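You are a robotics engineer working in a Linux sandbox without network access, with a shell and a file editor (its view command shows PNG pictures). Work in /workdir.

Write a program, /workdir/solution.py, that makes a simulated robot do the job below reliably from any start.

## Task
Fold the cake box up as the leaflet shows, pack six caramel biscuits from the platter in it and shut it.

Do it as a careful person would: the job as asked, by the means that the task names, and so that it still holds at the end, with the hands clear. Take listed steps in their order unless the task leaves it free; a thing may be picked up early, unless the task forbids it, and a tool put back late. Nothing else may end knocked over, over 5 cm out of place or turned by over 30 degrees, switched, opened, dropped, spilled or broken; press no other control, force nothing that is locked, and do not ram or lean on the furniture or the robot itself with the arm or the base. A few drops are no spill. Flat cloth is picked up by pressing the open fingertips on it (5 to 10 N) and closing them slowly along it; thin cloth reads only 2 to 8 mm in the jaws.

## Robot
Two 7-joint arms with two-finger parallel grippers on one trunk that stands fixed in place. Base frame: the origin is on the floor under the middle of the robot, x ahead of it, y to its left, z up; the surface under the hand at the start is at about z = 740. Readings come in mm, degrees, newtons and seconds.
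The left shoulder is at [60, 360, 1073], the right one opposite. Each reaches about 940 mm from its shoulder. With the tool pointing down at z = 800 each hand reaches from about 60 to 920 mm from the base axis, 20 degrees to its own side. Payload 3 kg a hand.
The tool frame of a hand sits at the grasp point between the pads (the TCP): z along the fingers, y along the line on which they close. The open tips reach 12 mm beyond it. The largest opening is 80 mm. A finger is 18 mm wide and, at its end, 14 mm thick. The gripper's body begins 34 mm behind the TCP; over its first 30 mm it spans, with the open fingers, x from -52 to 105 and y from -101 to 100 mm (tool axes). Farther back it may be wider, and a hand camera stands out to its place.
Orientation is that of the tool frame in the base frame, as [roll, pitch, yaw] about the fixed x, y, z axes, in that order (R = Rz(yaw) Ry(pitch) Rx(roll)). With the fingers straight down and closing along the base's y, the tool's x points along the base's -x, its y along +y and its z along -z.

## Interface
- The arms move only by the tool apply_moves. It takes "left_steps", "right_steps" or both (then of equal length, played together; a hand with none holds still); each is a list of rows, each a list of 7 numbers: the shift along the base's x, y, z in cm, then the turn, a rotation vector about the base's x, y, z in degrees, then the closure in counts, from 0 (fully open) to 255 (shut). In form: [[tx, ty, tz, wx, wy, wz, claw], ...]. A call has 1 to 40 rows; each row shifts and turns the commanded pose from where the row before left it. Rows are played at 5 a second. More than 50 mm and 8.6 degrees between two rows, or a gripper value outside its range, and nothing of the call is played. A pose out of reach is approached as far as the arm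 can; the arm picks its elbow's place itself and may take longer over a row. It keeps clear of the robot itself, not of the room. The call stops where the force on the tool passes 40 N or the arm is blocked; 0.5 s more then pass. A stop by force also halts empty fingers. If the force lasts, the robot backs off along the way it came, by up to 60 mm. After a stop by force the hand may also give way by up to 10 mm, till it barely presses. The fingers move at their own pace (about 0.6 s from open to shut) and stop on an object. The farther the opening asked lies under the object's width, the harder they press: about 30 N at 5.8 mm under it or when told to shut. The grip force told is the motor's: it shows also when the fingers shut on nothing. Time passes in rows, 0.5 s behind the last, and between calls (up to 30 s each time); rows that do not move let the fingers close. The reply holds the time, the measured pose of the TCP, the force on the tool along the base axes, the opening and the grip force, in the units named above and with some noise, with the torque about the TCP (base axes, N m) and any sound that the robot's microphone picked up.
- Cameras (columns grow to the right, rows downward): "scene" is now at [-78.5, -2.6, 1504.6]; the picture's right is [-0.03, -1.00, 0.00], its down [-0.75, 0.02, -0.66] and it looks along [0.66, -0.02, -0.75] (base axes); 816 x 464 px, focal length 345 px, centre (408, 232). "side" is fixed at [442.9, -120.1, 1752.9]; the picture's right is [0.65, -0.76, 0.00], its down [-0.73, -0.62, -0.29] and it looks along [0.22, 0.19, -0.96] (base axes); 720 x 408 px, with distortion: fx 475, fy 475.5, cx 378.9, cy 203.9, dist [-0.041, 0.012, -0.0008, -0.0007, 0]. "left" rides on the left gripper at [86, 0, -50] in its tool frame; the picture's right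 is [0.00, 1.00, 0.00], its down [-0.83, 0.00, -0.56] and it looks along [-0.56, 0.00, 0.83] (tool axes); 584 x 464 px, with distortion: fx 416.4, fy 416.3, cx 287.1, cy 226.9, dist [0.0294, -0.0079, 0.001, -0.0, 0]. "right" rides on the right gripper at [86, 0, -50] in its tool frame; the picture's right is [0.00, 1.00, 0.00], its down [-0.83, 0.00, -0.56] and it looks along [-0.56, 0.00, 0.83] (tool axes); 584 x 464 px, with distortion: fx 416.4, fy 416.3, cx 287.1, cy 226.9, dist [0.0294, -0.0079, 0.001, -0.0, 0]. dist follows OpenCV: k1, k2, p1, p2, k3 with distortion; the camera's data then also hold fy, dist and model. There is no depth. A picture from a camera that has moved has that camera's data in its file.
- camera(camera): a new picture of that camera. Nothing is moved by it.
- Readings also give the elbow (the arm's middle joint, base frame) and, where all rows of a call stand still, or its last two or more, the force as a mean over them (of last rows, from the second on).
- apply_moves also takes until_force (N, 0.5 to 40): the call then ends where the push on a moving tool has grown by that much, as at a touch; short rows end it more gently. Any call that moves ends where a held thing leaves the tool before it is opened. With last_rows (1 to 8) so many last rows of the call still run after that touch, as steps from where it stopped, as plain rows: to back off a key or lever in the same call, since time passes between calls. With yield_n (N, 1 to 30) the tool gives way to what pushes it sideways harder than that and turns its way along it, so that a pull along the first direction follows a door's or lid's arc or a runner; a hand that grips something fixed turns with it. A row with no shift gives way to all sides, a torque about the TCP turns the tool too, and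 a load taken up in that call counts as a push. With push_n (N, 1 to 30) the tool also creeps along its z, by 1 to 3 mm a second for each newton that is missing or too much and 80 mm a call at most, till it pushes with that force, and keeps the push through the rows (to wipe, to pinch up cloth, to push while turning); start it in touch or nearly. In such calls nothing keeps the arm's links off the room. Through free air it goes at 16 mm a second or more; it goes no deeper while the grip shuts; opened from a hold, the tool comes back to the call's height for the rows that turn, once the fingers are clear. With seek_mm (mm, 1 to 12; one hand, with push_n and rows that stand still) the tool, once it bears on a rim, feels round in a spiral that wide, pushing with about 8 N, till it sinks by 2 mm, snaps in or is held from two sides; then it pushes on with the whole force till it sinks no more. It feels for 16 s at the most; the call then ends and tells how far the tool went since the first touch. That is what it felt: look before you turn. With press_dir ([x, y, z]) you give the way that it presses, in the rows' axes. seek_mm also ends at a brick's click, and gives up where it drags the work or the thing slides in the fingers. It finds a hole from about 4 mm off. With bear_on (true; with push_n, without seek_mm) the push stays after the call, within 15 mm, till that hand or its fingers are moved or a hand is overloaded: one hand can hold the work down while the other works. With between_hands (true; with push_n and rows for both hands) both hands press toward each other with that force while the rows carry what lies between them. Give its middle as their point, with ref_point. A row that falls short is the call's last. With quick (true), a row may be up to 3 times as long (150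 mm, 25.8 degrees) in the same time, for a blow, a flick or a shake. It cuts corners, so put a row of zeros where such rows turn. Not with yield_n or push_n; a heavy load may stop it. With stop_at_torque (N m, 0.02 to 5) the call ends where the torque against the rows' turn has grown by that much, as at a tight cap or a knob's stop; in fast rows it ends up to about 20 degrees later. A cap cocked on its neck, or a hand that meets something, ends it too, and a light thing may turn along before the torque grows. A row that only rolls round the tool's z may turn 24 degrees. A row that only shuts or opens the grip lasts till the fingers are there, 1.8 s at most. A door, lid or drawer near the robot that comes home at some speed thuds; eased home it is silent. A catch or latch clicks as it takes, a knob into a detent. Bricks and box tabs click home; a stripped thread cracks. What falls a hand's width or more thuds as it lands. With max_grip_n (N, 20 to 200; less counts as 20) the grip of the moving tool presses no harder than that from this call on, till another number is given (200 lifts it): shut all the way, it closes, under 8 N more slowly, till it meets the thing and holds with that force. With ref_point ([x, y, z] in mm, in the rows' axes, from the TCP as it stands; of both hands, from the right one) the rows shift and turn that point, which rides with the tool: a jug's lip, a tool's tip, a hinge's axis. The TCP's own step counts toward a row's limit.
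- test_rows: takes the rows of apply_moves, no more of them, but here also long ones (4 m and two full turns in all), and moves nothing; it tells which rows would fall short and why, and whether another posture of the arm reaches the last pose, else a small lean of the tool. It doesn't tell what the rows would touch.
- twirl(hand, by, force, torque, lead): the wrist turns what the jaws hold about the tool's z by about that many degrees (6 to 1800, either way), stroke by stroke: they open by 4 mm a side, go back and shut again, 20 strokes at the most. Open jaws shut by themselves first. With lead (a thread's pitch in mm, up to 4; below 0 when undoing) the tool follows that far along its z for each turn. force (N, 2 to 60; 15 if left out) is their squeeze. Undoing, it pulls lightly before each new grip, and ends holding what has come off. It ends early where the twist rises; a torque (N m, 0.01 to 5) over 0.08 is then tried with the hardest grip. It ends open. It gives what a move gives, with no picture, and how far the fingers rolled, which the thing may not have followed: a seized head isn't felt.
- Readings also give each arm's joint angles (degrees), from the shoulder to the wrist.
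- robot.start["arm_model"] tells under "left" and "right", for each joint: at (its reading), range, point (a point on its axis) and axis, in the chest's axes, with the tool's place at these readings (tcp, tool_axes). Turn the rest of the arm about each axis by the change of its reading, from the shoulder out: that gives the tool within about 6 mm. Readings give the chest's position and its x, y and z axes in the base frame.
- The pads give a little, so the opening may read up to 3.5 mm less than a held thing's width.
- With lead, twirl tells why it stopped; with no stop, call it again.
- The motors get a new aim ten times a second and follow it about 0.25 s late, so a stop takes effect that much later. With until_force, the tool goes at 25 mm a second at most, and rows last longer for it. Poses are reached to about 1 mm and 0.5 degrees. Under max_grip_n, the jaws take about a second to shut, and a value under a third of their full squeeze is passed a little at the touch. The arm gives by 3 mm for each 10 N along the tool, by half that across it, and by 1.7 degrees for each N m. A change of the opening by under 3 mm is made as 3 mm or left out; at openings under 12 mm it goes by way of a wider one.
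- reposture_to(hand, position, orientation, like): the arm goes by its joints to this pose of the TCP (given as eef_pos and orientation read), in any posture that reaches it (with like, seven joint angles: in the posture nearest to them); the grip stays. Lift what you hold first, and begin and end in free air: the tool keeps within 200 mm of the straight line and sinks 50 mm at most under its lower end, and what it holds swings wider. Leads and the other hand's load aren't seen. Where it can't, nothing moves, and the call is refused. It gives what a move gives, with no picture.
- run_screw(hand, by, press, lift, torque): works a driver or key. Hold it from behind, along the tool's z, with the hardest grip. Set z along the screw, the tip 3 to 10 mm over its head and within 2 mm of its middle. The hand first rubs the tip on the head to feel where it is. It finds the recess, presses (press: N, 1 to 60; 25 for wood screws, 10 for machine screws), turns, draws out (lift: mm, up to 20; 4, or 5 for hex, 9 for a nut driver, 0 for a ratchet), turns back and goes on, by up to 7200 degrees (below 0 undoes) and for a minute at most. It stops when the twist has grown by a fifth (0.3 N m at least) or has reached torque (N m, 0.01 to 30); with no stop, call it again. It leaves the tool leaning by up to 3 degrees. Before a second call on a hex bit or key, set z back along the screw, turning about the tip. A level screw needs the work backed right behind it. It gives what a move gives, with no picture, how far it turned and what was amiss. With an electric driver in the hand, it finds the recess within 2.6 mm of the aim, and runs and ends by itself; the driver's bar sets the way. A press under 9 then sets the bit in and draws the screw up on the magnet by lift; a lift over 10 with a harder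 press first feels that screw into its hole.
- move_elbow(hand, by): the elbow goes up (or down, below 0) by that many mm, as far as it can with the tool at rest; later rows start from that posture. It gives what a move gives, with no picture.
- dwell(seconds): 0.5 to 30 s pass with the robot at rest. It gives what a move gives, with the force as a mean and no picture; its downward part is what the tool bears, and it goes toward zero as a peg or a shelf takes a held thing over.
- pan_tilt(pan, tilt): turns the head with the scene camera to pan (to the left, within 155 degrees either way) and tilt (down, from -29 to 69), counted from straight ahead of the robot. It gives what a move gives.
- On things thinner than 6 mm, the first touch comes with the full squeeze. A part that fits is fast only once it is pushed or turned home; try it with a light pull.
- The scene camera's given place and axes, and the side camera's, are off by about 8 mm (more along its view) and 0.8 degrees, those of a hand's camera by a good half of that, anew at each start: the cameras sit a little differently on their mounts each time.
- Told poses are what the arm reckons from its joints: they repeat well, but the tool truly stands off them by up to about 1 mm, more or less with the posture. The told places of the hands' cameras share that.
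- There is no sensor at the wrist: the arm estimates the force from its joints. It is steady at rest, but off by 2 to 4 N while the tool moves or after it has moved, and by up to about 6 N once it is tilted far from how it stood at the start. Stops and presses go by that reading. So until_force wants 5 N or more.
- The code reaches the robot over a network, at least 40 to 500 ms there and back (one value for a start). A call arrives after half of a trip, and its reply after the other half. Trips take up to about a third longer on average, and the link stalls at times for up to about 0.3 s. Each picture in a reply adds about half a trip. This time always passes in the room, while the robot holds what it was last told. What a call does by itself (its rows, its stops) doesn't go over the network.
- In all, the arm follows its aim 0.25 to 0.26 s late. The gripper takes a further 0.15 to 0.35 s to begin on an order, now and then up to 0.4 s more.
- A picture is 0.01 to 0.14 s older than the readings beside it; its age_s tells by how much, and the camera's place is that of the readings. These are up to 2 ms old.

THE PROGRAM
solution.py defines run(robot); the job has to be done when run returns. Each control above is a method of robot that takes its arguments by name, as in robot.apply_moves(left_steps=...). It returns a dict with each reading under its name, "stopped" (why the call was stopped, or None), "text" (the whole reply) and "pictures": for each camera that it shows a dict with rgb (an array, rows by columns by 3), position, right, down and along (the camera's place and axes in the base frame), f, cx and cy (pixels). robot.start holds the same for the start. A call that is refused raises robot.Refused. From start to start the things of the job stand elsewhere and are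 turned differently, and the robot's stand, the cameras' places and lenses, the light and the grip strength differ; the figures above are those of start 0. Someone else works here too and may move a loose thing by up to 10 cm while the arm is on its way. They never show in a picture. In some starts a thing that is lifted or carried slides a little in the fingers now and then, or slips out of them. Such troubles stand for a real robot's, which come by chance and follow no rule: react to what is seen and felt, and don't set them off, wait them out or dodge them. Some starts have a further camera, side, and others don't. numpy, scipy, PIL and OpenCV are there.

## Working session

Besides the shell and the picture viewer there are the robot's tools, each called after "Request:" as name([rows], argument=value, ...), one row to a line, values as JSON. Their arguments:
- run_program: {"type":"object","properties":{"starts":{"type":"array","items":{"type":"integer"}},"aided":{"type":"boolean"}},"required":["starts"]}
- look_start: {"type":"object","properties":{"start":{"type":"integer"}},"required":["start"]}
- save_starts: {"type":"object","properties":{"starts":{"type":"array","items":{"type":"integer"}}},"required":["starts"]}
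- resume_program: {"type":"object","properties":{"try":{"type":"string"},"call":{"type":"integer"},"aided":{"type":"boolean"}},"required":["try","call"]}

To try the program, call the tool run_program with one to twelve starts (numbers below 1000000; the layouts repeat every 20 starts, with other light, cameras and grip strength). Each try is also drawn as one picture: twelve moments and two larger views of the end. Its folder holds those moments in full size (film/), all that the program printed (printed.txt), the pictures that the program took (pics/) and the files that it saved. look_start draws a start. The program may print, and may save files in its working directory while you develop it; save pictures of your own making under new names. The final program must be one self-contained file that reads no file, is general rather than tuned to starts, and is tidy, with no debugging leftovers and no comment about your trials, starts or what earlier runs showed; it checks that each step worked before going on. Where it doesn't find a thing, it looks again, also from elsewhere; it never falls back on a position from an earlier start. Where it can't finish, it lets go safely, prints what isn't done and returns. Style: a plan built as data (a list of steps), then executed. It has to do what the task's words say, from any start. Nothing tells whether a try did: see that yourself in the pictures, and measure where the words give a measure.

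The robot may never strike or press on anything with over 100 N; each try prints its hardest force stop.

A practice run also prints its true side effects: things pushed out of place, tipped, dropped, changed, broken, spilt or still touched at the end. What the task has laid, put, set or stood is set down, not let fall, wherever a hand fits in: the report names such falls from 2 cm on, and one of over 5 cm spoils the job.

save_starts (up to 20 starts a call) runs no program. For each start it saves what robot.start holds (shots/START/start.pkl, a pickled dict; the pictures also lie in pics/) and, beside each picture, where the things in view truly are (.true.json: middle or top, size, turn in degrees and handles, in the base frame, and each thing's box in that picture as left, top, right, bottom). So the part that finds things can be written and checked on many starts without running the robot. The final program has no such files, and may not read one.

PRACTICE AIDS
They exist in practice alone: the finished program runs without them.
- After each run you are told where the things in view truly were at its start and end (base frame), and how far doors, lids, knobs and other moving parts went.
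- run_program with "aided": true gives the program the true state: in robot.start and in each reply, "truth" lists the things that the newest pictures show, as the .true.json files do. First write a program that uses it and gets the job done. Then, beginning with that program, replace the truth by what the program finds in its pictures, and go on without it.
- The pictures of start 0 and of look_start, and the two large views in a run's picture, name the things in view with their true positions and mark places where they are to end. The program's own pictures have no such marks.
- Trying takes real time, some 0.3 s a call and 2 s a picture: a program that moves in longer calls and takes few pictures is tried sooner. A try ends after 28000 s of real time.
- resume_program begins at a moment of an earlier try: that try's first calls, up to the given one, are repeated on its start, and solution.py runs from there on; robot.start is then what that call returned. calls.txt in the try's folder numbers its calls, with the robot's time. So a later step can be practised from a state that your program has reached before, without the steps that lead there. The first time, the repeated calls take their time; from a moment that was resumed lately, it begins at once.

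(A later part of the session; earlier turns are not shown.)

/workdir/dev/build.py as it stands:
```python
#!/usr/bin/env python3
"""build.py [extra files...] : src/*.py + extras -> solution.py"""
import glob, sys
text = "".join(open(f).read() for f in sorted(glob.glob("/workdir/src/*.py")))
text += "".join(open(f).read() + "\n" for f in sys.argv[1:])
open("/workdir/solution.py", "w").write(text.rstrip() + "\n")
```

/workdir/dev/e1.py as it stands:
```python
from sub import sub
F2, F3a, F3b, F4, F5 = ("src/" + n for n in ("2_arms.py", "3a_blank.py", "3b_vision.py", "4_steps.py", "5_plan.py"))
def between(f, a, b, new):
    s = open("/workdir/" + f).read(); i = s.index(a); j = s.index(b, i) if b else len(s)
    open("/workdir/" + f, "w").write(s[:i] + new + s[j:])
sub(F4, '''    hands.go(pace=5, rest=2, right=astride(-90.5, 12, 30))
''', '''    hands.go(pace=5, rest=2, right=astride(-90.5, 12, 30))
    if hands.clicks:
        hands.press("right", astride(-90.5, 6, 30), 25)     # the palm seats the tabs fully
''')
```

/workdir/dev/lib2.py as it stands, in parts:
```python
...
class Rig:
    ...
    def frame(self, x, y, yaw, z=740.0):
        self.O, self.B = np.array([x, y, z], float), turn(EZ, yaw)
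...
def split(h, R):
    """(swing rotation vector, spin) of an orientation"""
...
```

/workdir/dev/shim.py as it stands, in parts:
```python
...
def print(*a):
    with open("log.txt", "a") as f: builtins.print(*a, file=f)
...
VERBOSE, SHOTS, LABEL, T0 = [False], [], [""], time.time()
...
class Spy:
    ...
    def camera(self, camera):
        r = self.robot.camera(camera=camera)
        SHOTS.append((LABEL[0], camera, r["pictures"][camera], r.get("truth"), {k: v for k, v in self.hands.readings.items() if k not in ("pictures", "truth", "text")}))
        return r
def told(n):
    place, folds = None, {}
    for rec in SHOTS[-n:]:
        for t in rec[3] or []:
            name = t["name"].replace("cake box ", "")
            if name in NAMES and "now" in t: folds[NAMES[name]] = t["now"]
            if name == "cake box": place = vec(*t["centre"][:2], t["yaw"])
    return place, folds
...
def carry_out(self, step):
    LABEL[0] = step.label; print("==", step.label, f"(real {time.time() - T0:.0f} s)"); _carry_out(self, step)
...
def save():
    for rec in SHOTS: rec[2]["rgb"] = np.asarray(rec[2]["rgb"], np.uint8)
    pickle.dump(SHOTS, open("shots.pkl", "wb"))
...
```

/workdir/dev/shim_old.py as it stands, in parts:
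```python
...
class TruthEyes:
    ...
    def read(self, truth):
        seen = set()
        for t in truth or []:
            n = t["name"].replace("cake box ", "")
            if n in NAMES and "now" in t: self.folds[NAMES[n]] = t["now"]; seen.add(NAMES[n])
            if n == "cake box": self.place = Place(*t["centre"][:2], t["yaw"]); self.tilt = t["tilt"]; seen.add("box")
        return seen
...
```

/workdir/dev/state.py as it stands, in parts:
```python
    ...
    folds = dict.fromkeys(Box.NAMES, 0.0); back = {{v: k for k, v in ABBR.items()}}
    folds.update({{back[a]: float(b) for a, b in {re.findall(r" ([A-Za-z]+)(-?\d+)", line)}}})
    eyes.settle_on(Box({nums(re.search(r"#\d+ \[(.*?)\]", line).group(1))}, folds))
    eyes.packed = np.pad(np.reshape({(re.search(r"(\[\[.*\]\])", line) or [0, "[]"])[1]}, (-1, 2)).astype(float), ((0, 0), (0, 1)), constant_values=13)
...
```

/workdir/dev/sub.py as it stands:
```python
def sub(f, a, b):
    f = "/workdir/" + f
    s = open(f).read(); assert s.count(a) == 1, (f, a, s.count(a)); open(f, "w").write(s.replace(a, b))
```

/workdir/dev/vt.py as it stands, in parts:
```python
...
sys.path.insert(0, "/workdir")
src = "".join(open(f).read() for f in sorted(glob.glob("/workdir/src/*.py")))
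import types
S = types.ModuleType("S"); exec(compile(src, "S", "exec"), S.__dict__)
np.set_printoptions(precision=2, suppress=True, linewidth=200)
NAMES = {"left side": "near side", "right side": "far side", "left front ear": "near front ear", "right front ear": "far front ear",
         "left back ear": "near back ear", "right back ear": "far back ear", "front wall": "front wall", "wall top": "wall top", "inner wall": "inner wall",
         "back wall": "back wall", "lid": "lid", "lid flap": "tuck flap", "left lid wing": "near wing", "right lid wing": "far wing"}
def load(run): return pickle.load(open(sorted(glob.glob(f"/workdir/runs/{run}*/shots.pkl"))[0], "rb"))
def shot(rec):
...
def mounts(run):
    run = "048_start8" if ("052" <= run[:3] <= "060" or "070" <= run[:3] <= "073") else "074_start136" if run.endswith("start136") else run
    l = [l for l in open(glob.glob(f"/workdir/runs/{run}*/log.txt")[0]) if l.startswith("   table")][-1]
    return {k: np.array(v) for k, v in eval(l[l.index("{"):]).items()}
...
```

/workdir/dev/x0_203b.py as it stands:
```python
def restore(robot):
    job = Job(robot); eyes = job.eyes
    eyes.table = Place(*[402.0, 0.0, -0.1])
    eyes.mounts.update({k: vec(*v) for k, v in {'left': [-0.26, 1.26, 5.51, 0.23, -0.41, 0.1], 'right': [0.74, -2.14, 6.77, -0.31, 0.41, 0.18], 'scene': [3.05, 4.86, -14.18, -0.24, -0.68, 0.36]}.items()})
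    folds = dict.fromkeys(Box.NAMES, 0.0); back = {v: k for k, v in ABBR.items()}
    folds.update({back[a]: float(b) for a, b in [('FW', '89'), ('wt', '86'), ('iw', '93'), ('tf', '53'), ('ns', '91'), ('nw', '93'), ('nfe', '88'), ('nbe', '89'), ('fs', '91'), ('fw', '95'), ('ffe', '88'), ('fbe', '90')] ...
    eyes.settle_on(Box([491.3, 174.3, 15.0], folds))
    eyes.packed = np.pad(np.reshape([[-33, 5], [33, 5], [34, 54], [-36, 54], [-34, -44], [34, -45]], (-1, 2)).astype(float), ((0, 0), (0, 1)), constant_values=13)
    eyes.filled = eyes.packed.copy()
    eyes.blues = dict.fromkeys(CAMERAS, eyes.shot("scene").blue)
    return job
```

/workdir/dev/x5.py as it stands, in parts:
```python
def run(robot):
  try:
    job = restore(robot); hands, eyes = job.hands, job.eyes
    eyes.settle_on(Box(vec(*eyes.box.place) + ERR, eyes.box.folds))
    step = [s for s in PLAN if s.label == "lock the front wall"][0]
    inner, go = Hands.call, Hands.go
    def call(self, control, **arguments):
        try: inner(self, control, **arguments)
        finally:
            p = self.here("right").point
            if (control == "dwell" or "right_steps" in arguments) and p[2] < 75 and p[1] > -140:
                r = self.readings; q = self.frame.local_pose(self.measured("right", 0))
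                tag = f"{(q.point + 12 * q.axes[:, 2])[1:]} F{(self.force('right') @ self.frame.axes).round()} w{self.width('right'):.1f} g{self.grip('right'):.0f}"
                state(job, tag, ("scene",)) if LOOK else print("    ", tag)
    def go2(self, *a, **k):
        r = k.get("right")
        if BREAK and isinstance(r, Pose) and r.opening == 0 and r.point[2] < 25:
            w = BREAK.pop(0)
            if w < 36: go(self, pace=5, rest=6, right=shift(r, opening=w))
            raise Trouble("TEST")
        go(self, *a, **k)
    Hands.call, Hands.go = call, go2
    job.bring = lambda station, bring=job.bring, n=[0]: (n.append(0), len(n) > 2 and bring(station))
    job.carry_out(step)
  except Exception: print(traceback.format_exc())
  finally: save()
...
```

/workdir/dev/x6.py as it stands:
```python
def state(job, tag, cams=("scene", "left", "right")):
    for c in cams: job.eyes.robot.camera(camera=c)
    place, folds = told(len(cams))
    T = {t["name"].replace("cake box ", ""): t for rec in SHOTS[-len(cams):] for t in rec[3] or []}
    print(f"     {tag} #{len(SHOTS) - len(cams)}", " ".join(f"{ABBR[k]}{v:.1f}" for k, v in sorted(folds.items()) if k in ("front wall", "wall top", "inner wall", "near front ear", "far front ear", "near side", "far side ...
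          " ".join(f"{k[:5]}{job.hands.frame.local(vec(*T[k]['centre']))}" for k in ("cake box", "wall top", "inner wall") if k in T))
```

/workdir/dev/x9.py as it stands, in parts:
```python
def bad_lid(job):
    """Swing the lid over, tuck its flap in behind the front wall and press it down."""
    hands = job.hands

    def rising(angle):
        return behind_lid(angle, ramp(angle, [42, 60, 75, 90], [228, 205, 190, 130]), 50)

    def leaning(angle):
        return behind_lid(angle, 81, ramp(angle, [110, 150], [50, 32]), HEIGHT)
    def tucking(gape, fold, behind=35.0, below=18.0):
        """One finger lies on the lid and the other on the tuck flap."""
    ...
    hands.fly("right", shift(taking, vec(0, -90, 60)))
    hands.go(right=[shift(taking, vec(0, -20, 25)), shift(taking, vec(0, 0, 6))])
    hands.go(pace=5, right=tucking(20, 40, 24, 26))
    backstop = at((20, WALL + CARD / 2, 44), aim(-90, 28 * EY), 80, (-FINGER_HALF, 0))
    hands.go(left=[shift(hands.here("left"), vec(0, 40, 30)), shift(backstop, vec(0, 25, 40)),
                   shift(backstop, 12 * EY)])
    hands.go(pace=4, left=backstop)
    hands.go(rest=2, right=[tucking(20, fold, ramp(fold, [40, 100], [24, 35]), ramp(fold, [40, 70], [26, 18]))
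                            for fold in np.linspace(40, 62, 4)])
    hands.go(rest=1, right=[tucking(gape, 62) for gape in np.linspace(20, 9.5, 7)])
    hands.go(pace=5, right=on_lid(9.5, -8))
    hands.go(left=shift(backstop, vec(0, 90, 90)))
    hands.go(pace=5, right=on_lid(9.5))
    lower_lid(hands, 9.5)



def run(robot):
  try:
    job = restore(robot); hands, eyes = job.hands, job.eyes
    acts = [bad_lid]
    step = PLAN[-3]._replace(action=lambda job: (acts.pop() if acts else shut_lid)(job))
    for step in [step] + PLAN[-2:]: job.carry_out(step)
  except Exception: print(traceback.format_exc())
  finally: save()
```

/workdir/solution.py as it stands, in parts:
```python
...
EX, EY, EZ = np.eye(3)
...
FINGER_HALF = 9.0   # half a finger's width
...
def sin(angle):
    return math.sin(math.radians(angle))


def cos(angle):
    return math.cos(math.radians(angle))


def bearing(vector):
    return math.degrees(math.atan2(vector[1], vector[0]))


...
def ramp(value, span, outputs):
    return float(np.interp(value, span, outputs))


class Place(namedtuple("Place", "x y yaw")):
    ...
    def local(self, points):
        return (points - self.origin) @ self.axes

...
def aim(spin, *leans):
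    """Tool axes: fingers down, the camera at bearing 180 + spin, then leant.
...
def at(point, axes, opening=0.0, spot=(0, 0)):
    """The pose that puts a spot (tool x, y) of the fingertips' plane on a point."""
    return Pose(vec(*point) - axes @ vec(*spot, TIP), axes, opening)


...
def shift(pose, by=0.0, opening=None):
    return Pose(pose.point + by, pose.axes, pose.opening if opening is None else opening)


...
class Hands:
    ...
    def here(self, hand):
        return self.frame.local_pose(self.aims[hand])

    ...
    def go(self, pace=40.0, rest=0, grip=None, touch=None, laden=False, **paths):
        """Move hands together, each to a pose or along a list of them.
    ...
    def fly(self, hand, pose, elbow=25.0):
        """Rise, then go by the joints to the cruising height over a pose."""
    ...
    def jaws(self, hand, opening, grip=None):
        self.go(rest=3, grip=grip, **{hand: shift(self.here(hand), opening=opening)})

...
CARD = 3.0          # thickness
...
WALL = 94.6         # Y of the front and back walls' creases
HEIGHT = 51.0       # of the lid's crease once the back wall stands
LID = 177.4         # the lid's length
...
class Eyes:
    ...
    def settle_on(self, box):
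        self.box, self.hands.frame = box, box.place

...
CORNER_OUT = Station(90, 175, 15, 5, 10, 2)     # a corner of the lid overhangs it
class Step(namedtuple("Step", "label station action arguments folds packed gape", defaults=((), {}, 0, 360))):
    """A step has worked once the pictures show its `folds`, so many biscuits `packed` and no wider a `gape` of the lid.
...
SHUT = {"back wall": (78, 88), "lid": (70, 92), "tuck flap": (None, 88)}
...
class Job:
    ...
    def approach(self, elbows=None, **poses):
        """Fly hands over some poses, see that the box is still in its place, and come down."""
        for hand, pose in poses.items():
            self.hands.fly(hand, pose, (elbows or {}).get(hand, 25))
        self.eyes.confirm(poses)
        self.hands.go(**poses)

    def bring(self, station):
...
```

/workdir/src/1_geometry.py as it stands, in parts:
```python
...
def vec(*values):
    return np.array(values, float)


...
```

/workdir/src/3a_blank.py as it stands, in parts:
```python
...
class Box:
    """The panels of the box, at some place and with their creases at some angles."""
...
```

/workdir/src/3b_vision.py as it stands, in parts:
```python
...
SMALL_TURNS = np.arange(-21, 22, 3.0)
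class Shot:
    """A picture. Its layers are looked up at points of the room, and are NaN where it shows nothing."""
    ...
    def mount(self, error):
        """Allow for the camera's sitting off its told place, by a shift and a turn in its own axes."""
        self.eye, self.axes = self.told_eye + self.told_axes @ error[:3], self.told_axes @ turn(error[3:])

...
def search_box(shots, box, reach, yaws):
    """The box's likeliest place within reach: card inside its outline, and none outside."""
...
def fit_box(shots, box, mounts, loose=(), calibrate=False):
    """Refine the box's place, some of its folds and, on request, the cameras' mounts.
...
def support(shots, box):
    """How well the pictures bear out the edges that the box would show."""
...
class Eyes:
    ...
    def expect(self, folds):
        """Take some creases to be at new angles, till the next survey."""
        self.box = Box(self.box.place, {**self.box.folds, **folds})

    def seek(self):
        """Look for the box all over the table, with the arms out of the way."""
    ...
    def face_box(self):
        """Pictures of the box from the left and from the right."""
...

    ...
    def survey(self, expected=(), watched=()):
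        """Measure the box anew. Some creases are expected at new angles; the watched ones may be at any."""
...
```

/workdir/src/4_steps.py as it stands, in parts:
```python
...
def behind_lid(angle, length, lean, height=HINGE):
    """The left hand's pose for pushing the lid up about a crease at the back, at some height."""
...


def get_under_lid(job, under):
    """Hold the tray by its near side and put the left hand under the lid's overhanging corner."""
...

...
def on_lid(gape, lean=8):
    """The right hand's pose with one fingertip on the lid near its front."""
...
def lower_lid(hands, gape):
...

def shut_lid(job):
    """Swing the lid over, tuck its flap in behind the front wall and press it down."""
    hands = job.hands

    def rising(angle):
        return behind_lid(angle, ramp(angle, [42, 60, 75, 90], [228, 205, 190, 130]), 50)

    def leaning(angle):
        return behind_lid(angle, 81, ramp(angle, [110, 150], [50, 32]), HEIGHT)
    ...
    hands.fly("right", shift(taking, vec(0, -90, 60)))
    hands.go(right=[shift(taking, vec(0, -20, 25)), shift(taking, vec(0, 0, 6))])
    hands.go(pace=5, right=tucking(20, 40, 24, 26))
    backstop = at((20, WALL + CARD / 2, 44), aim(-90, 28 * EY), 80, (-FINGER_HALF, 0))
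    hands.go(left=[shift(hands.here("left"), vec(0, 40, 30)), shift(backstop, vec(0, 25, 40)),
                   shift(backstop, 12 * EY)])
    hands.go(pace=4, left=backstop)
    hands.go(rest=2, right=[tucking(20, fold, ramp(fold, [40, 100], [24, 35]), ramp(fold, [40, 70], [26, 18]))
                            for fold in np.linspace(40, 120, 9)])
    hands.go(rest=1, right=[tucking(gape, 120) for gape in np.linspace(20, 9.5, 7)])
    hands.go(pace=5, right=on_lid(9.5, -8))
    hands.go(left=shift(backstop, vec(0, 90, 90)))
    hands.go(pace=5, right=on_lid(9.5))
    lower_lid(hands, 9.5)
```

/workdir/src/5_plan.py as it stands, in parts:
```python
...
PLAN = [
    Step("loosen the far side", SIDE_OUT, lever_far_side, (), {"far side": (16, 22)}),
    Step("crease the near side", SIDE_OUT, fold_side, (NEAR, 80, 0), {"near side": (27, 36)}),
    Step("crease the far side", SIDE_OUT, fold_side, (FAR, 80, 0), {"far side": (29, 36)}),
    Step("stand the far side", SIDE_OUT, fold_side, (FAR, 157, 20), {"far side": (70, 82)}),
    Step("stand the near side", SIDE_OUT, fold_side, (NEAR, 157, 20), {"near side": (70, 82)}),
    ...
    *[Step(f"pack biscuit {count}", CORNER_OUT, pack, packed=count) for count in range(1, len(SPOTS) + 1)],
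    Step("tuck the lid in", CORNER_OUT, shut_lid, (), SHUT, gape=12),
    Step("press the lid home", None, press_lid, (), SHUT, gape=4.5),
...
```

View /workdir/v/a.png

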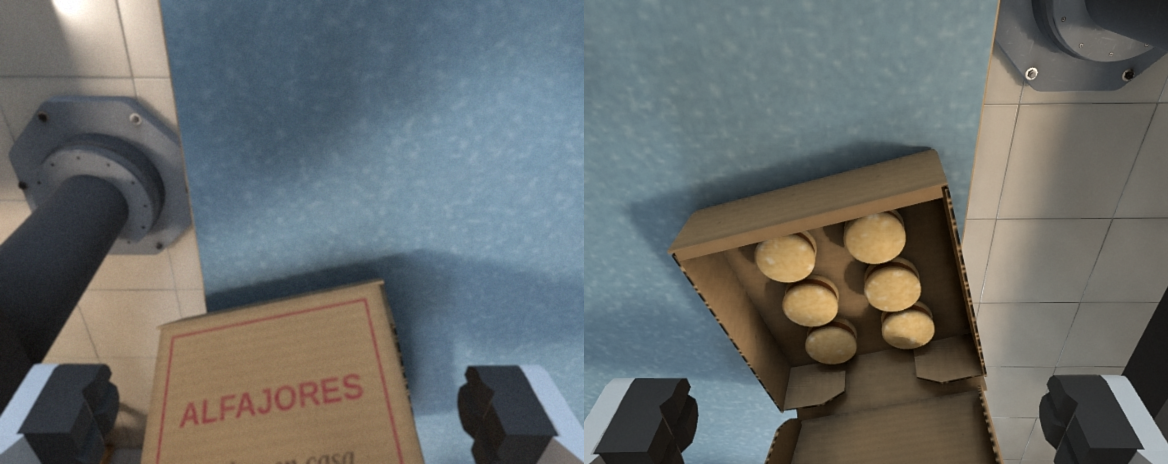

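```bash
cd /workdir; cat dev/vt.py | head -40; cat > dev/hyp.py <<'E'
"""offline: margins between outcome hypotheses at each survey"""
import sys, re, glob, pickle, time
sys.path.insert(0, "/workdir")
import numpy as np
src = "".join(open(f).read() for f in sorted(glob.glob("/workdir/src/*.py")))
exec(src)
ABBR = {n: "".join(w[0] for w in n.split()) for n in Box.CREASES}; ABBR["front wall"] = "FW"; BACKN = {v: k for k, v in ABBR.items()}
SPR = {"lock the front wall": [{"front wall": 51, "wall top": 52, "inner wall": 58}],
       "tuck the lid in": [{"back wall": 57, "lid": 27}, {"back wall": 55, "lid": 55}]}
STEPS = {s.label: s for s in PLAN}
def one(d, mounts_from=None, only=None):
    log = open(d + "/log.txt").read().split("\n"); S = pickle.load(open(d + "/shots.pkl", "rb"))
    ml = open((mounts_from or d) + "/log.txt").read().split("\n")
    t = [l for l in ml if l.startswith("   table")][-1]; mounts = {k: vec(*v) for k, v in eval(t[t.index("{"):]).items()}
    before = dict.fromkeys(Box.NAMES, 0.0); label = None; out = []
    items = []
    for l in log:
        if l.startswith("=="): label = l[3:l.index(" (real")]
        elif l.startswith(" survey ["):
            f = dict.fromkeys(Box.NAMES, 0.0); f.update({BACKN[a]: float(b) for a, b in re.findall(r" ([A-Za-z]+)(-?\d+)", l)})
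            items.append((label, int(re.search(r"#(\d+)", l)[1]), [float(v) for v in re.search(r"#\d+ \[(.*?)\]", l)[1].split()], f))
    for i, (label, n, place, f) in enumerate(items):
        step = STEPS[label]
        first = [j for j, it in enumerate(items) if it[0] == label][0]
        before = items[first - 1][3] if first else BEFORE
        last = i + 1 == len(items) or items[i + 1][0] != label
        if not step.folds or not (last or mounts_from) or (only and label not in only): continue
        if [s[1] for s in S[n:n + 2]] != ["left", "right"]: continue
        shots = [Shot(S[k][2], S[k][1], 80.0) for k in (n, n + 1)]
        for s in shots: s.mount(mounts[s.camera])
        sc = []
        for h in [step.usual, {}] + SPR.get(label, []):
            b = search_box(shots, Box(place, {**before, **h}), 120, SMALL_TURNS)
            b = fit_box(shots, b, mounts)[0]
            sc.append(round(support(shots, b)))
        out.append(f"{label[:22]}:{sc}")
    return out
BEFORE = dict.fromkeys(Box.NAMES, 0.0)
if __name__ == "__main__":
    from multiprocessing import Pool
    ds = sorted(glob.glob("/workdir/runs/087_*"))[:4] + glob.glob("/workdir/runs/074_start125")
    with Pool(4) as p:
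        R = p.map(one, ds)
    for k in range(max(map(len, R))): print(" | ".join(r[k] if j == 0 else r[k].split(":")[1] for j, r in enumerate(R) if k < len(r)))
    BEFORE.update({"front wall": 89, "wall top": 86, "inner wall": 93, "tuck flap": 53, "near side": 91, "near wing": 93, "far side": 91, "far wing": 95, "near front ear": 88, "near back ear": 89, "far front ear": 88, "far back ear": 90})
    for d in ("090_start203", "091_start203"): print(one("/workdir/runs/" + d, "/workdir/runs/087_start203", ["tuck the lid in"]))
E
time python3 dev/hyp.py
```

```text
"""offline vision helpers"""
import sys, pickle, glob, time, numpy as np, cv2
sys.path.insert(0, "/workdir")
src = "".join(open(f).read() for f in sorted(glob.glob("/workdir/src/*.py")))
import types
S = types.ModuleType("S"); exec(compile(src, "S", "exec"), S.__dict__)
np.set_printoptions(precision=2, suppress=True, linewidth=200)
NAMES = {"left side": "near side", "right side": "far side", "left front ear": "near front ear", "right front ear": "far front ear",
         "left back ear": "near back ear", "right back ear": "far back ear", "front wall": "front wall", "wall top": "wall top", "inner wall": "inner wall",
         "back wall": "back wall", "lid": "lid", "lid flap": "tuck flap", "left lid wing": "near wing", "right lid wing": "far wing"}
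def load(run): return pickle.load(open(sorted(glob.glob(f"/workdir/runs/{run}*/shots.pkl"))[0], "rb"))
def shot(rec):
    tag, cam, pic, truth, r = rec
    s = S.Shot(pic, cam, r[cam + "_width"] if cam in S.HANDS else None); s.rgb = pic["rgb"]; s.tag = tag; return s
def truth(recs):
    place, folds, T = None, {}, {}
    for rec in recs:
        for t in rec[3] or []:
            n = t["name"].replace("cake box ", ""); T[n] = t
            if n in NAMES and "now" in t: folds[NAMES[n]] = t["now"]
            if n == "cake box": place = [*t["centre"][:2], t["yaw"]]
    if place is None: return None, folds
    # sharpen the place from the flat parts' centres and pivots
    A, B = [[0, 0]], [place[:2]]
    flat = lambda n: abs(folds.get(n, 9)) < 0.6
    for n, k, p, need in (("front wall", "pivot", (0, -94.6), []), ("back wall", "pivot", (0, 94.6), []), ("left side", "pivot", (-89.4, 0), []), ("right side", "pivot", (89.4, 0), []),
                          ("lid", "pivot", (0, 144.1), ["back wall"]), ("lid flap", "pivot", (0, 321.5), ["lid"]), ("wall top", "pivot", (0, -143.4), ["front wall"]), ("inner wall", "pivot", (0, -150.4), ["front wall"])):
        if n in T and k in T[n] and all(flat(m) for m in need) and T[n][k][2] < 744: A.append(p); B.append(T[n][k][:2])
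    A, B = np.array(A, float), np.array(B, float)
    if len(A) > 2:
        a, b = A - A.mean(0), B - B.mean(0); yaw = np.arctan2((a[:, 0] * b[:, 1] - a[:, 1] * b[:, 0]).sum(), (a * b).sum())
        R = np.array([[np.cos(yaw), -np.sin(yaw)], [np.sin(yaw), np.cos(yaw)]]); place = [*(B.mean(0) - R @ A.mean(0)), np.degrees(yaw)]
    return S.Place(*place), folds
def draw(s, box, k=2, found=True):
    im = cv2.resize(np.ascontiguousarray(s.rgb), None, fx=k, fy=k, interpolation=cv2.INTER_CUBIC)
    p, out, gap = box.edges(s.eye); q = (s.pixels(p) + 0.5) * k - 0.5
    for (u, v), g in zip(q, gap):
        if g > 6 and abs(u) < 5000 and abs(v) < 5000: cv2.circle(im, (int(round(u * 8)), int(round(v * 8))), 9, (0, 255, 0) if np.isinf(g) else (255, 0, 255), -1, cv2.LINE_AA, 3)
    return im
def sheet(ims, cols, name="v/fit.png"):
loosen the far side:[142, 56] | [179, 88] | [150, 62] | [156, 72] | [173, 83]
crease the near side:[142, 71] | [170, 95] | [139, 64] | [157, 91] | [171, 87]
crease the far side:[138, 118] | [163, 141] | [131, 115] | [153, 131] | [166, 142]
stand the far side:[141, -27] | [157, -1] | [120, -46] | [153, -1] | [152, -7]
stand the near side:[143, 45] | [163, 57] | [141, 98] | [155, 60] | [158, 69]
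turn the front ears in:[57, -13] | [22, -27] | [21, -40] | [39, -18] | [60, -4]
turn the back ears in:[170, 98] | [193, 110] | [229, 121] | [214, 120] | [219, 120]
lift the front wall:[63, 24] | [67, 6] | [110, 51] | [63, 6] | [141, 104]
lock the front wall:[-3, -94, -103] | [27, -66, -51] | [34, -84, -100] | [20, -101, -30] | [81, 65, 176]
crease the tuck flap:[94, 49] | [175, 141] | [180, 157] | [176, 143] | [124, 85]
stand the near wing:[58, 1] | [192, 112] | [206, 110] | [196, 113] | [138, 52]
stand the far wing:[40, -13] | [213, 111] | [222, 126] | [200, 124] | [150, 60]
tuck the lid in:[163, -109, -8, -26] | [231, -123, 59, 48] | [214, -32, 114, 107] | [217, -125, 68, 54] | [67, -238, -33, -58]
press the lid home:[217, 201] | [210, 231] | [227, 238] | [219, 232] | [230, 246]
['tuck the lid in:[82, -18, 143, 144]', 'tuck the lid in:[130, -127, 76, 64]', 'tuck the lid in:[123, -151, 66, 47]']
['tuck the lid in:[88, -31, 143, 158]', 'tuck the lid in:[36, -35, 82, 118]', 'tuck the lid in:[47, -44, 82, 118]', 'tuck the lid in:[-24, -185, 31, 83]', 'tuck the lid in:[-64, -233, -9, 51]', 'tuck the lid in:[-60, -91, -12, 56]']
real	0m22.524s
user	0m33.158s
sys	0m0.952s
```

```bash
cd /workdir; cp -r src dev/src_bak_1140; cd dev; cp ed.py e1.py; cat >> e1.py <<'E'
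sub(F3b, '''        """Measure the box anew. Some creases are expected at new angles; the watched ones may be at any."""
        shots = self.face_box()
        box = search_box(shots, Box(self.hands.frame, {**self.box.folds, **dict(expected)}), 120, SMALL_TURNS)
        for names in (watched, Box.CREASES):
            box = fit_box(shots, box, self.mounts)[0]
            for name in names:
''', '''        """Measure the box anew. Some creases may have come to expected angles; the watched ones may be at any."""
        shots = self.face_box()
        outcomes = [{**self.box.folds, **expected}] if expected else []
        guesses = [search_box(shots, Box(self.hands.frame, folds), 120, SMALL_TURNS)
                   for folds in outcomes + [self.box.folds]]
        box = max((fit_box(shots, guess, self.mounts)[0] for guess in guesses), key=lambda fit: support(shots, fit))
        for names in (watched, Box.CREASES):
            for name in names:
''')
sub(F3b, '''        """Take some creases to be at new angles, till the next survey."""''', '''        """Note the angles to which some creases will spring back if the step in hand fails."""''')
sub(F4, '''"inner wall": 58})     # if it is let go unlocked''', '''"inner wall": 58})''')
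sub(F5, '''            self.eyes.survey(watched=step.least)
        except Trouble:
            self.eyes.seek()
            self.eyes.survey(watched=step.least)
''', '''            self.eyes.survey(step.usual, step.least)
        except Trouble:
            self.eyes.seek()
            self.eyes.survey(step.usual, step.least)
''')
sub(F5, '''Step("tuck the lid in", CORNER_OUT, shut_lid, (), SHUT, gape=12)''', '''Step("tuck the lid in", None, shut_lid, (CORNER_OUT,), SHUT, gape=12)''')
s = open(F4).read()
s = s[:s.index("def shut_lid(job):")] + '''def tucking(gape, fold):
    """The right hand's pose with one finger on the lid and the other on the tuck flap."""
    along, normal = vec(0, -cos(gape), sin(gape)), vec(0, sin(gape), cos(gape))
    behind, below = ramp(fold, [40, 100], [24, 35]), ramp(fold, [40, 70], [26, 18])
    crease = vec(45, WALL, HEIGHT) + LID * along
    upper = crease - behind * along + CARD / 2 * normal
    lower = (crease + below * (along * cos(fold) - normal * sin(fold))
             + CARD / 2 * (normal * cos(fold) + along * sin(fold)))
    span = upper - lower
    return at((upper + lower) / 2, aim(180, bearing((span[1], -span[2])) * EY), np.linalg.norm(span))


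def swing_lid(job):
    """Swing the lid over with the left hand, pass it to the right one, and back up the back wall."""
    hands = job.hands

    def rising(angle):
        return behind_lid(angle, ramp(angle, [42, 60, 75, 90], [228, 205, 190, 130]), 50)

    def leaning(angle):
        return behind_lid(angle, 81, ramp(angle, [110, 150], [50, 32]), HEIGHT)

    first = np.clip(job.folds["back wall"] - 10, -1.5, 70)
    get_under_lid(job, rising(first))
    hands.go(pace=20, left=[rising(angle) for angle in np.linspace(first, 90, 19)])
    job.eyes.expect({"back wall": 57, "lid": 27})
    hands.go(left=[leaning(angle) for angle in range(95, 131, 5)])
    hands.jaws("right", 24)
    hands.go(right=[shift(hands.here("right"), vec(0, -18, 32)), shift(hands.here("right"), vec(0, -170, 90))])
    hands.go(left=[leaning(angle) for angle in np.linspace(135, 156, 5)])
    hands.fly("right", shift(tucking(24, 40), vec(0, -90, 60)))
    hands.go(right=[shift(tucking(24, 40), vec(0, -20, 25)), shift(tucking(24, 40), 6 * EZ)])
    hands.go(pace=5, right=tucking(20, 40))
    hands.go(left=[shift(hands.here("left"), vec(0, 40, 30)), shift(BACKSTOP, vec(0, 25, 40)),
                   shift(BACKSTOP, 12 * EY)])
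    hands.go(pace=4, left=BACKSTOP)


def catch_lid(job):
    """Bring down a lid that has sprung up. The back wall is stood up first, or the wings would land on the ears."""
    hands = job.hands
    job.approach(left=shift(BACKSTOP, 60 * EY))
    hands.go(pace=4, left=BACKSTOP)
    hands.fly("right", shift(tucking(48, 40), 30 * EZ))
    hands.go(pace=10, right=[tucking(gape, 40) for gape in np.linspace(48, 20, 8)])


def shut_lid(job, station):
    """Bring the lid over the tray, tuck its flap in behind the front wall and press it down."""
    hands = job.hands
    if job.folds["lid"] < 15:
        job.bring(station)
    (swing_lid if job.folds["lid"] < 42 else catch_lid)(job)
    hands.go(rest=2, right=[tucking(20, fold) for fold in np.linspace(40, 120, 9)])
    hands.go(rest=1, right=[tucking(gape, 120) for gape in np.linspace(20, 9.5, 7)])
    job.eyes.expect({"back wall": 55, "lid": 55})
    hands.go(pace=5, right=on_lid(9.5, -8))
    hands.go(left=shift(BACKSTOP, vec(0, 90, 90)))
    hands.go(pace=5, right=on_lid(9.5))
    lower_lid(hands, 9.5)
'''
s = s.replace('''SPINS = np.arange(-45, 151, 7.5)    # turns of the hand that its wrist joins up
''', '''SPINS = np.arange(-45, 151, 7.5)    # turns of the hand that its wrist joins up
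BACKSTOP = at((20, WALL + CARD / 2, 44), aim(-90, 28 * EY), 80, (-FINGER_HALF, 0))  # the left hand behind the back wall
''')
open(F4, "w").write(s)
E
python3 e1.py; cd ..; awk 'length>120' src/*.py; sed -n '/def survey(self/,/self.views, self.packed/p' src/3b_vision.py
cat > dev/mk9.py <<'E'
import sys
s=open('src/4_steps.py').read()
f=s[s.index('def shut_lid(job'):]
f=f.replace('def shut_lid','def bad_lid').replace('np.linspace(40, 120, 9)','np.linspace(40, 62, 4)').replace('tucking(gape, 120)','tucking(gape, 62)')
open('dev/x9.py','w').write(f+'''
def run(robot):
  try:
    job = restore(robot); hands, eyes = job.hands, job.eyes
    acts = [bad_lid]
    def act(job, st):
        VERBOSE[0] = not acts
        try: (acts.pop() if acts else shut_lid)(job, st)
        finally: VERBOSE[0] = False
    step = PLAN[-3]._replace(action=act)
    for step in [step] + PLAN[-2:]: job.carry_out(step)
  except Exception: print(traceback.format_exc())
  finally: save()
''')
E
python3 dev/mk9.py; python3 dev/build.py dev/shim.py dev/x0_203b.py dev/x6.py dev/x9.py; python3 -m py_compile solution.py
```

```text
    def survey(self, expected=(), watched=()):
        """Measure the box anew. Some creases may have come to expected angles; the watched ones may be at any."""
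        shots = self.face_box()
        outcomes = [{**self.box.folds, **expected}] if expected else []
        guesses = [search_box(shots, Box(self.hands.frame, folds), 120, SMALL_TURNS)
                   for folds in outcomes + [self.box.folds]]
        box = max((fit_box(shots, guess, self.mounts)[0] for guess in guesses), key=lambda fit: support(shots, fit))
        for names in (watched, Box.CREASES):
            for name in names:
                box = scan_fold(shots, box, name)
            loose = [name for name in Box.CREASES if box.folds[name] or name == "back wall"]
            box, share = fit_box(shots, box, self.mounts, loose)
            if share > 0.8:
                break
        if share < 0.55:
            raise Trouble("the box is not where it was left")
        self.settle_on(box)
        found = box.place.local(find_discs(shots[1], box.place, 110, CARD))
        on_spot = distances(found, self.filled) < 7
        self.views, self.packed, self.strays = shots, found[on_spot], found[~on_spot & (beyond_walls(found) < 0)]Traceback (most recent call last):
  File "/workdir/dev/e1.py", line 33, in <module>
    s = open(F4).read()
        ~~~~^^^^
FileNotFoundError: [Errno 2] No such file or directory: 'src/4_steps.py'
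```

Request:
resume_program(try="087_start203", call=590, aided=true)

```text
start 203: the program ran to its end; ended at 1093 s after 1 calls; force stops 0; side effects: none; picture: runs/092_start203/film.png
truly, at the start (base frame, mm): cake box middle [619.0, 153.0, 741.0], turned 12.0 degrees; caramel biscuit middle [577.0, -248.0, 758.0], turned 140.0 degrees; cake box inside top [618.0, 155.0, 743.0], turned 12.0 degrees; caramel biscuit middle [551.0, -175.0, 758.0], turned -140.0 degrees; caramel biscuit middle [479.0, -201.0, 758.0], turned 180.0 degrees; caramel biscuit middle [603.0, -322.0, 758.0], turned 60.0 degrees; caramel biscuit middle [505.0, -274.0, 758.0], turned 100.0 degrees; caramel biscuit middle [532.0, -347.0, 758.0], turned 20.0 degrees; cake box left side middle [507.0, 130.0, 741.0], turned to 0.0 degrees (shut 90.0, open 0.0); cake box left front ear middle [531.0, 12.0, 741.0], turned to -0.0 degrees (shut 90.0, open 0.0); cake box front wall middle [643.0, 36.0, 741.0], turned to -0.0 degrees (shut 90.0, open 0.0); cake box wall top middle [648.0, 9.0, 741.0], turned to -0.0 degrees (shut 90.0, open 0.0); cake box left back ear middle [483.0, 246.0, 741.0], turned to 0.0 degrees (shut 90.0, open 0.0); platter middle [541.0, -261.0, 744.0], turned 20.0 degrees; cake box inner wall middle [654.0, -18.0, 741.0], turned to 0.0 degrees (shut 90.0, open 0.0); cake box back wall middle [595.0, 270.0, 741.0], turned to -0.0 degrees (shut 90.0, open 0.0)
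truly, at the end (base frame, mm): cake box middle [493.0, 174.0, 741.0], turned 15.0 degrees; caramel biscuit middle [511.0, 236.0, 753.0], turned -50.0 degrees; cake box inside top [492.0, 175.0, 743.0], turned 15.0 degrees; caramel biscuit middle [445.0, 217.0, 753.0], turned -90.0 degrees; caramel biscuit middle [524.0, 187.0, 753.0], turned -130.0 degrees; caramel biscuit middle [458.0, 171.0, 753.0], turned -170.0 degrees; caramel biscuit middle [537.0, 138.0, 753.0], turned 150.0 degrees; caramel biscuit middle [471.0, 121.0, 753.0], turned 109.0 degrees; cake box wall top middle [516.0, 85.0, 791.0], turned to 81.0 degrees (shut 90.0, open 0.0); cake box left front ear middle [458.0, 70.0, 766.0], turned to 89.6 degrees (shut 90.0, open 0.0); cake box right lid wing middle [511.0, 423.0, 762.0], turned to 97.2 degrees (shut 90.0, open 0.0); cake box front wall middle [517.0, 82.0, 766.0], turned to 89.5 degrees (shut 90.0, open 0.0); cake box inner wall middle [515.0, 89.0, 767.0], turned to 98.0 degrees (shut 90.0, open 0.0); cake box lid flap middle [406.0, 497.0, 759.0], turned to 52.2 degrees (shut 90.0, open 0.0); cake box lid middle [432.0, 399.0, 743.0], turned to -1.3 degrees (shut 90.0, open 0.0); cake box right front ear middle [575.0, 101.0, 766.0], turned to 89.6 degrees (shut 90.0, open 0.0)
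truly, parts that move: cake box left side turns from 90 (shut) to 0 (open) degrees: 0 at the start, 0 to 0 on the way, 0 at the end; cake box left front ear turns from 90 (shut) to 0 (open) degrees: -0 at the start, -0 to 89.6 on the way, 89.6 at the end; cake box front wall turns from 90 (shut) to 0 (open) degrees: -0 at the start, -0 to 89.5 on the way, 89.5 at the end; cake box wall top turns from 90 (shut) to 0 (open) degrees: -0 at the start, -0 to 81 on the way, 81 at the end; cake box left back ear turns from 90 (shut) to 0 (open) degrees: 0 at the start, 0 to 0 on the way, 0 at the end; cake box inner wall turns from 90 (shut) to 0 (open) degrees: 0 at the start, 0 to 98 on the way, 98 at the end; cake box back wall turns from 90 (shut) to 0 (open) degrees: -0 at the start, -0 to -0 on the way, -0 at the end; cake box right lid wing turns from 90 (shut) to 0 (open) degrees: 97.2 at the start, 97.2 to 97.2 on the way, 97.2 at the end
```

```bash
cd /workdir; dev/LL 170 | head -70
```

```text
/workdir/runs/092_start203
== tuck the lid in (real 1 s)
Traceback (most recent call last):
 File "solution.py", line 1647, in run
 for step in [step] + PLAN[-2:]: job.carry_out(step)
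 ~~~~~~~~~~~~~^^^^^^
 File "solution.py", line 1549, in carry_out
 LABEL[0] = step.label; print("==", step.label, f"(real {time.time() - T0:.0f} s)"); _carry_out(self, step)
 ~~~~~~~~~~^^^^^^^^^^^^
 File "solution.py", line 1472, in carry_out
 step.action(self, *step.arguments)
 ~~~~~~~~~~~^^^^^^^^^^^^^^^^^^^^^^^
 File "solution.py", line 1644, in act
 try: (acts.pop() if acts else shut_lid)(job, st)
 ~~~~~~~~~~~~~~~~~~~~~~~~~~~~~~~~~~^^^^^^^^^
TypeError: bad_lid() takes 1 positional argument but 2 were given
```

```bash
cd /workdir; python3 - <<'E'
t=open('dev/e1.py').read()
t=t[t.index('s = open(F4).read()'):]
F4='src/4_steps.py'
exec(t)
E
awk 'length>120' src/*.py; grep -n "def catch_lid\|^BACKSTOP" src/4_steps.py; python3 dev/mk9.py; python3 dev/build.py dev/shim.py dev/x0_203b.py dev/x6.py dev/x9.py; python3 -m py_compile solution.py && echo ok
```

```text
296:BACKSTOP = at((20, WALL + CARD / 2, 44), aim(-90, 28 * EY), 80, (-FINGER_HALF, 0))  # the left hand behind the back wall
435:def catch_lid(job):
ok
```

Request:
resume_program(try="087_start203", call=590, aided=true)

```text
start 203: the program ran to its end; ended at 1565 s after 179 calls; force stops 2, the hardest at 45 N; side effects: none; picture: runs/093_start203/film.png
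truly, at the start (base frame, mm): cake box middle [619.0, 153.0, 741.0], turned 12.0 degrees; caramel biscuit middle [577.0, -248.0, 758.0], turned 140.0 degrees; cake box inside top [618.0, 155.0, 743.0], turned 12.0 degrees; caramel biscuit middle [551.0, -175.0, 758.0], turned -140.0 degrees; caramel biscuit middle [479.0, -201.0, 758.0], turned 180.0 degrees; caramel biscuit middle [603.0, -322.0, 758.0], turned 60.0 degrees; caramel biscuit middle [505.0, -274.0, 758.0], turned 100.0 degrees; caramel biscuit middle [532.0, -347.0, 758.0], turned 20.0 degrees; cake box left side middle [507.0, 130.0, 741.0], turned to 0.0 degrees (shut 90.0, open 0.0); cake box left front ear middle [531.0, 12.0, 741.0], turned to -0.0 degrees (shut 90.0, open 0.0); cake box front wall middle [643.0, 36.0, 741.0], turned to -0.0 degrees (shut 90.0, open 0.0); cake box wall top middle [648.0, 9.0, 741.0], turned to -0.0 degrees (shut 90.0, open 0.0); cake box left back ear middle [483.0, 246.0, 741.0], turned to 0.0 degrees (shut 90.0, open 0.0); platter middle [541.0, -261.0, 744.0], turned 20.0 degrees; cake box inner wall middle [654.0, -18.0, 741.0], turned to 0.0 degrees (shut 90.0, open 0.0); cake box back wall middle [595.0, 270.0, 741.0], turned to -0.0 degrees (shut 90.0, open 0.0)
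truly, at the end (base frame, mm): cake box middle [412.0, 300.0, 741.0], turned 29.0 degrees; caramel biscuit middle [421.0, 349.0, 753.0], turned -54.0 degrees; cake box inside top [411.0, 302.0, 743.0], turned 29.0 degrees; caramel biscuit middle [362.0, 307.0, 753.0], turned -52.0 degrees; caramel biscuit middle [443.0, 308.0, 753.0], turned -107.0 degrees; caramel biscuit middle [392.0, 272.0, 753.0], turned -156.0 degrees; caramel biscuit middle [468.0, 269.0, 753.0], turned 164.0 degrees; caramel biscuit middle [411.0, 230.0, 753.0], turned 126.0 degrees; cake box lid flap middle [439.0, 251.0, 819.0], turned to 42.8 degrees (shut 90.0, open 0.0); cake box wall top middle [456.0, 220.0, 791.0], turned to 77.7 degrees (shut 90.0, open 0.0); cake box right front ear middle [509.0, 250.0, 767.0], turned to 90.0 degrees (shut 90.0, open 0.0); cake box inner wall middle [454.0, 224.0, 768.0], turned to 101.3 degrees (shut 90.0, open 0.0); cake box front wall middle [458.0, 217.0, 766.0], turned to 89.6 degrees (shut 90.0, open 0.0); cake box lid middle [388.0, 341.0, 800.0], turned to 123.3 degrees (shut 90.0, open 0.0); cake box right side middle [490.0, 344.0, 766.0], turned to 88.3 degrees (shut 90.0, open 0.0); cake box right lid wing middle [463.0, 373.0, 783.0], turned to 105.0 degrees (shut 90.0, open 0.0)
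truly, parts that move: cake box left side turns from 90 (shut) to 0 (open) degrees: 0 at the start, 0 to 89.8 on the way, 88.3 at the end; cake box left front ear turns from 90 (shut) to 0 (open) degrees: -0 at the start, -0 to 90 on the way, 90 at the end; cake box front wall turns from 90 (shut) to 0 (open) degrees: -0 at the start, -0 to 89.6 on the way, 89.6 at the end; cake box wall top turns from 90 (shut) to 0 (open) degrees: -0 at the start, -0 to 81.1 on the way, 77.7 at the end; cake box left back ear turns from 90 (shut) to 0 (open) degrees: 0 at the start, 0 to 172 on the way, 172 at the end; cake box inner wall turns from 90 (shut) to 0 (open) degrees: 0 at the start, 0 to 101.3 on the way, 101.3 at the end; cake box back wall turns from 90 (shut) to 0 (open) degrees: -0 at the start, -0 to 90.5 on the way, 38.8 at the end; cake box right lid wing turns from 90 (shut) to 0 (open) degrees: 97.2 at the start, 96.8 to 118.2 on the way, 105 at the end
```

```bash
cd /workdir; dev/LL 170 | head -60
```

```text
/workdir/runs/093_start203
== tuck the lid in (real 1 s)
 survey [1166] #2 [477.6 172.6 21.5] err[-1. 0. -1.] 0.89 FW90 wt86/81 iw93/98 bw52 l55 tf53/30/90 nw93 nbe89 fw96 fbe90 [[-34, 6], [35, 5], [-35, 55], [34, 54], [-34, -4
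tuck the lid in: the pictures do not show it done
 [1169] repos L[ 20. 164. 154.] F[ 0. -0. -0.] w79.9 
 [1171] apply L[ 20. 164. 41.] F[-2. -0. 0.] w79.9 
 [1174] apply L[ 21. 105. 40.] F[-1. 1. 1.] w79.9 
 [1177] repos R[ 46. -29. 208.] F[-0. -3. 2.] w79.2 
 [1179] apply R[ 45. -28. 208.] F[-1. -1. 0.] w47.9 
 [1183] apply R[ 45. -73. 106.] F[-0. -3. 6.] w47.9 
 [1186] apply R[ 44. -55. 97.] F[-1. -1. 2.] w32.0 
 [1188] apply R[ 44. -61. 69.] F[-2. -2. 4.] w32.0 
 [1189] apply R[ 46. -71. 78.] F[-3. -8. 12.] w44.2 
 [1191] apply L[ 21. 194. 130.] F[ 1. 0. -1.] w79.9 
 [1192] apply R[ 45. -69. 80.] F[-1. -0. -0.] w43.9 
 [1194] apply R[ 45. -69. 57.] F[-1. -2. 3.] w43.9 
 [1200] dwell 
 [1202] apply R[ 44. -68. 156.] F[-1. -1. -2.] w44.2 
 survey [1209] #5 [443.2 215.6 25.9] err[-2. 0. 0.] 0.69 FW88 wt86/81 iw58/98 bw33 l58/127 tf53/31 nw93 nbe18 fw60/105 fbe90/172 
tuck the lid in: the pictures do not show it done
 [1216] repos L[ 20. 165. 154.] F[0. 0. 1.] w79.9 
 [1217] apply L[ 20. 163. 40.] F[-1. -0. 2.] w79.9 
 [1221] apply L[ 19. 103. 40.] F[-1. 2. 3.] w79.9 
 [1224] repos R[ 45. -29. 207.] F[-1. 0. -1.] w79.9 
 [1226] apply R[ 44. -28. 206.] F[-1. -1. -2.] w47.9 
 [1230] apply R[ 44. -72. 105.] F[-0. 1. 0.] w47.9 
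 [1232] apply R[ 45. -54. 98.] F[-2. 0. -2.] w32.6 
 [1235] apply R[ 46. -62. 77.] F[-3. -3. 12.] w32.6 
 [1236] apply R[ 47. -69. 79.] F[ 2. -1. 10.] w43.9 
 [1237] apply L[ 19. 193. 130.] F[-1. -0. 0.] w79.9 
 [1238] apply R[ 46. -68. 85.] F[ 3. -0. 6.] w43.5 
 [1240] apply R[ 48. -67. 82.] F[ 0. -1. 4.] w43.5 ['stopped in row 9 (right hand): the force on the tool passed its limit at 44 N (the readings are from after the']
tuck the lid in: a move was stopped: stopped in row 9 (right hand): the force on the tool passed its limit at 44 N (the readings are from after the stop); the commanded p
 survey [1261] #8 [432.2 243.6 26.9] err[-14. 29. 0.] 0.64 FW33/90 wt59/79 iw57/100 bw61 l56/81 tf53/43 nw93 nbe3 fw24/97 fbe118 [[30, 8], [-31, -44]] strays [[-40. 1.]
 [ 31. -38.]
 [ 34. -84.]]
 [1267] repos L[ 20. 164. 154.] F[-1. -0. -1.] w79.9 
 [1268] apply L[ 20. 164. 40.] F[0. 0. 1.] w79.9 
 [1272] apply L[ 20. 104. 40.] F[-1. -0. 1.] w79.9 
 [1275] repos R[ 46. -29. 208.] F[ 1. -2. -1.] w79.2 
 [1277] apply R[ 45. -28. 207.] F[-1. 1. -2.] w48.3 
 [1281] apply R[ 45. -72. 107.] F[-1. -2. 4.] w47.9 
 [1284] apply R[ 44. -54. 97.] F[-0. -1. 1.] w32.0 
 [1286] apply R[ 44. -60. 69.] F[-0. -0. 2.] w32.0 
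 [1287] apply R[ 46. -70. 79.] F[-4. -7. 12.] w44.2 
 [1289] apply L[ 19. 193. 131.] F[-0. 1. -1.] w79.9 
 [1290] apply R[ 43. -69. 79.] F[-1. -0. 0.] w44.2 
 [1292] apply R[ 45. -68. 59.] F[ 1. -4. 6.] w44.2 
 [1298] dwell 
 [1300] apply R[ 44. -68. 156.] F[ 1. 1. -4.] w44.2 
 survey [1307] #11 [390.3 305. 30.2] err[-12. 17. -1.] 0.62 FW40/90 wt59/79 iw59/100 bw55 l27/126 tf53/31 nw93 nbe116 fw49/104 fbe119/172 
tuck the lid in: the pictures do not show it done
 [1314] repos R[-90. -58. 155.] F[-1. 1. -0.] w79.9 
 [1316] apply R[-90. -58. 155.] F[-1. 1. -0.] w43.9 
 [1318] apply R[-90. -52. 67.] F[-2. 1. 4.] w40.5 ['stopped in row 3 (right hand): the force on the tool passed its limit at 45 N (the readings are from after the']
tuck the lid in: a move was stopped: stopped in row 3 (right hand): the force on the tool passed its limit at 45 N (the readings are from after the stop); the commanded p
 survey [1340] #14 [404.8 311.1 29.2] err[-7. 11. 0.] 0.69 FW59/90 wt57/78 iw57/101 bw92 l78/123 tf89/43/88 nw93/105 nbe116/172 fw116 fbe119 
 survey [1346] #16 [404.4 311.6 29.4] err[-8. 12. 0.] 0.69 FW58/90 wt55/78 iw56/101 bw93 l77/123 tf90/43/88 nw114/105 nbe116 fw116 fbe119 
== press the lid home (real 241 s)
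press the lid home: the box has been moved
```

```bash
cd /workdir; awk '$1>=618 && $1<=630' runs/093_start203/calls.txt | cut -c1-60 | paste - - -; cat > dev/x6.py <<'E'
def state(job, tag, cams=("scene", "left", "right")):
    for c in cams: job.eyes.robot.camera(camera=c)
    place, folds = told(len(cams))
    T = {t["name"].replace("cake box ", ""): t for rec in SHOTS[-len(cams):] for t in rec[3] or []}
    print(f"     {tag} #{len(SHOTS) - len(cams)}", " ".join(f"{ABBR[k]}{v:.0f}" for k, v in sorted(folds.items()) if k in ("back wall", "lid", "tuck flap", "near back ear", "far back ear", "near wing", "far wing")),
          " ".join(f"{k}{job.hands.frame.local(vec(*T[k]['centre'])).round()}" for k in ("cake box", "lid", "wall top") if k in T))
E
cat > dev/x7.py <<'E'
def run(robot):
  try:
    job = restore(robot); hands, eyes = job.hands, job.eyes
    eyes.settle_on(Box((477.6, 172.6, 21.5), {**eyes.box.folds, "back wall": 52, "lid": 55, "tuck flap": 30}))
    state(job, "start")
    job.approach(left=shift(BACKSTOP, 60 * EY)); state(job, "behind")
    for y in (30, 20, 10, 0):
        hands.go(pace=4, left=shift(BACKSTOP, y * EY)); state(job, f"push {y}")
    hands.fly("right", shift(tucking(48, 40), 30 * EZ)); state(job, "flown")
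    for gape in (48, 36, 28, 20):
        hands.go(pace=10, right=tucking(gape, 40)); state(job, f"gape {gape}")
  except Exception: print(traceback.format_exc())
  finally: save()
E
python3 dev/build.py dev/shim.py dev/x0_203b.py dev/x6.py dev/x7.py; python3 -m py_compile solution.py && echo ok
```

```text
618 1145.1 s apply_moves	619 1150.7 s dwell	620 1152.6 s apply_moves
621 1155.8 s reposture_to	622 1157.8 s apply_moves	623 1158.5 s apply_moves
624 1166.2 s reposture_to	625 1166.3 s camera	626 1166.4 s camera
627 1169.2 s reposture_to	628 1169.3 s camera	629 1170.6 s apply_moves
630 1174.2 s apply_moves		
ok
```

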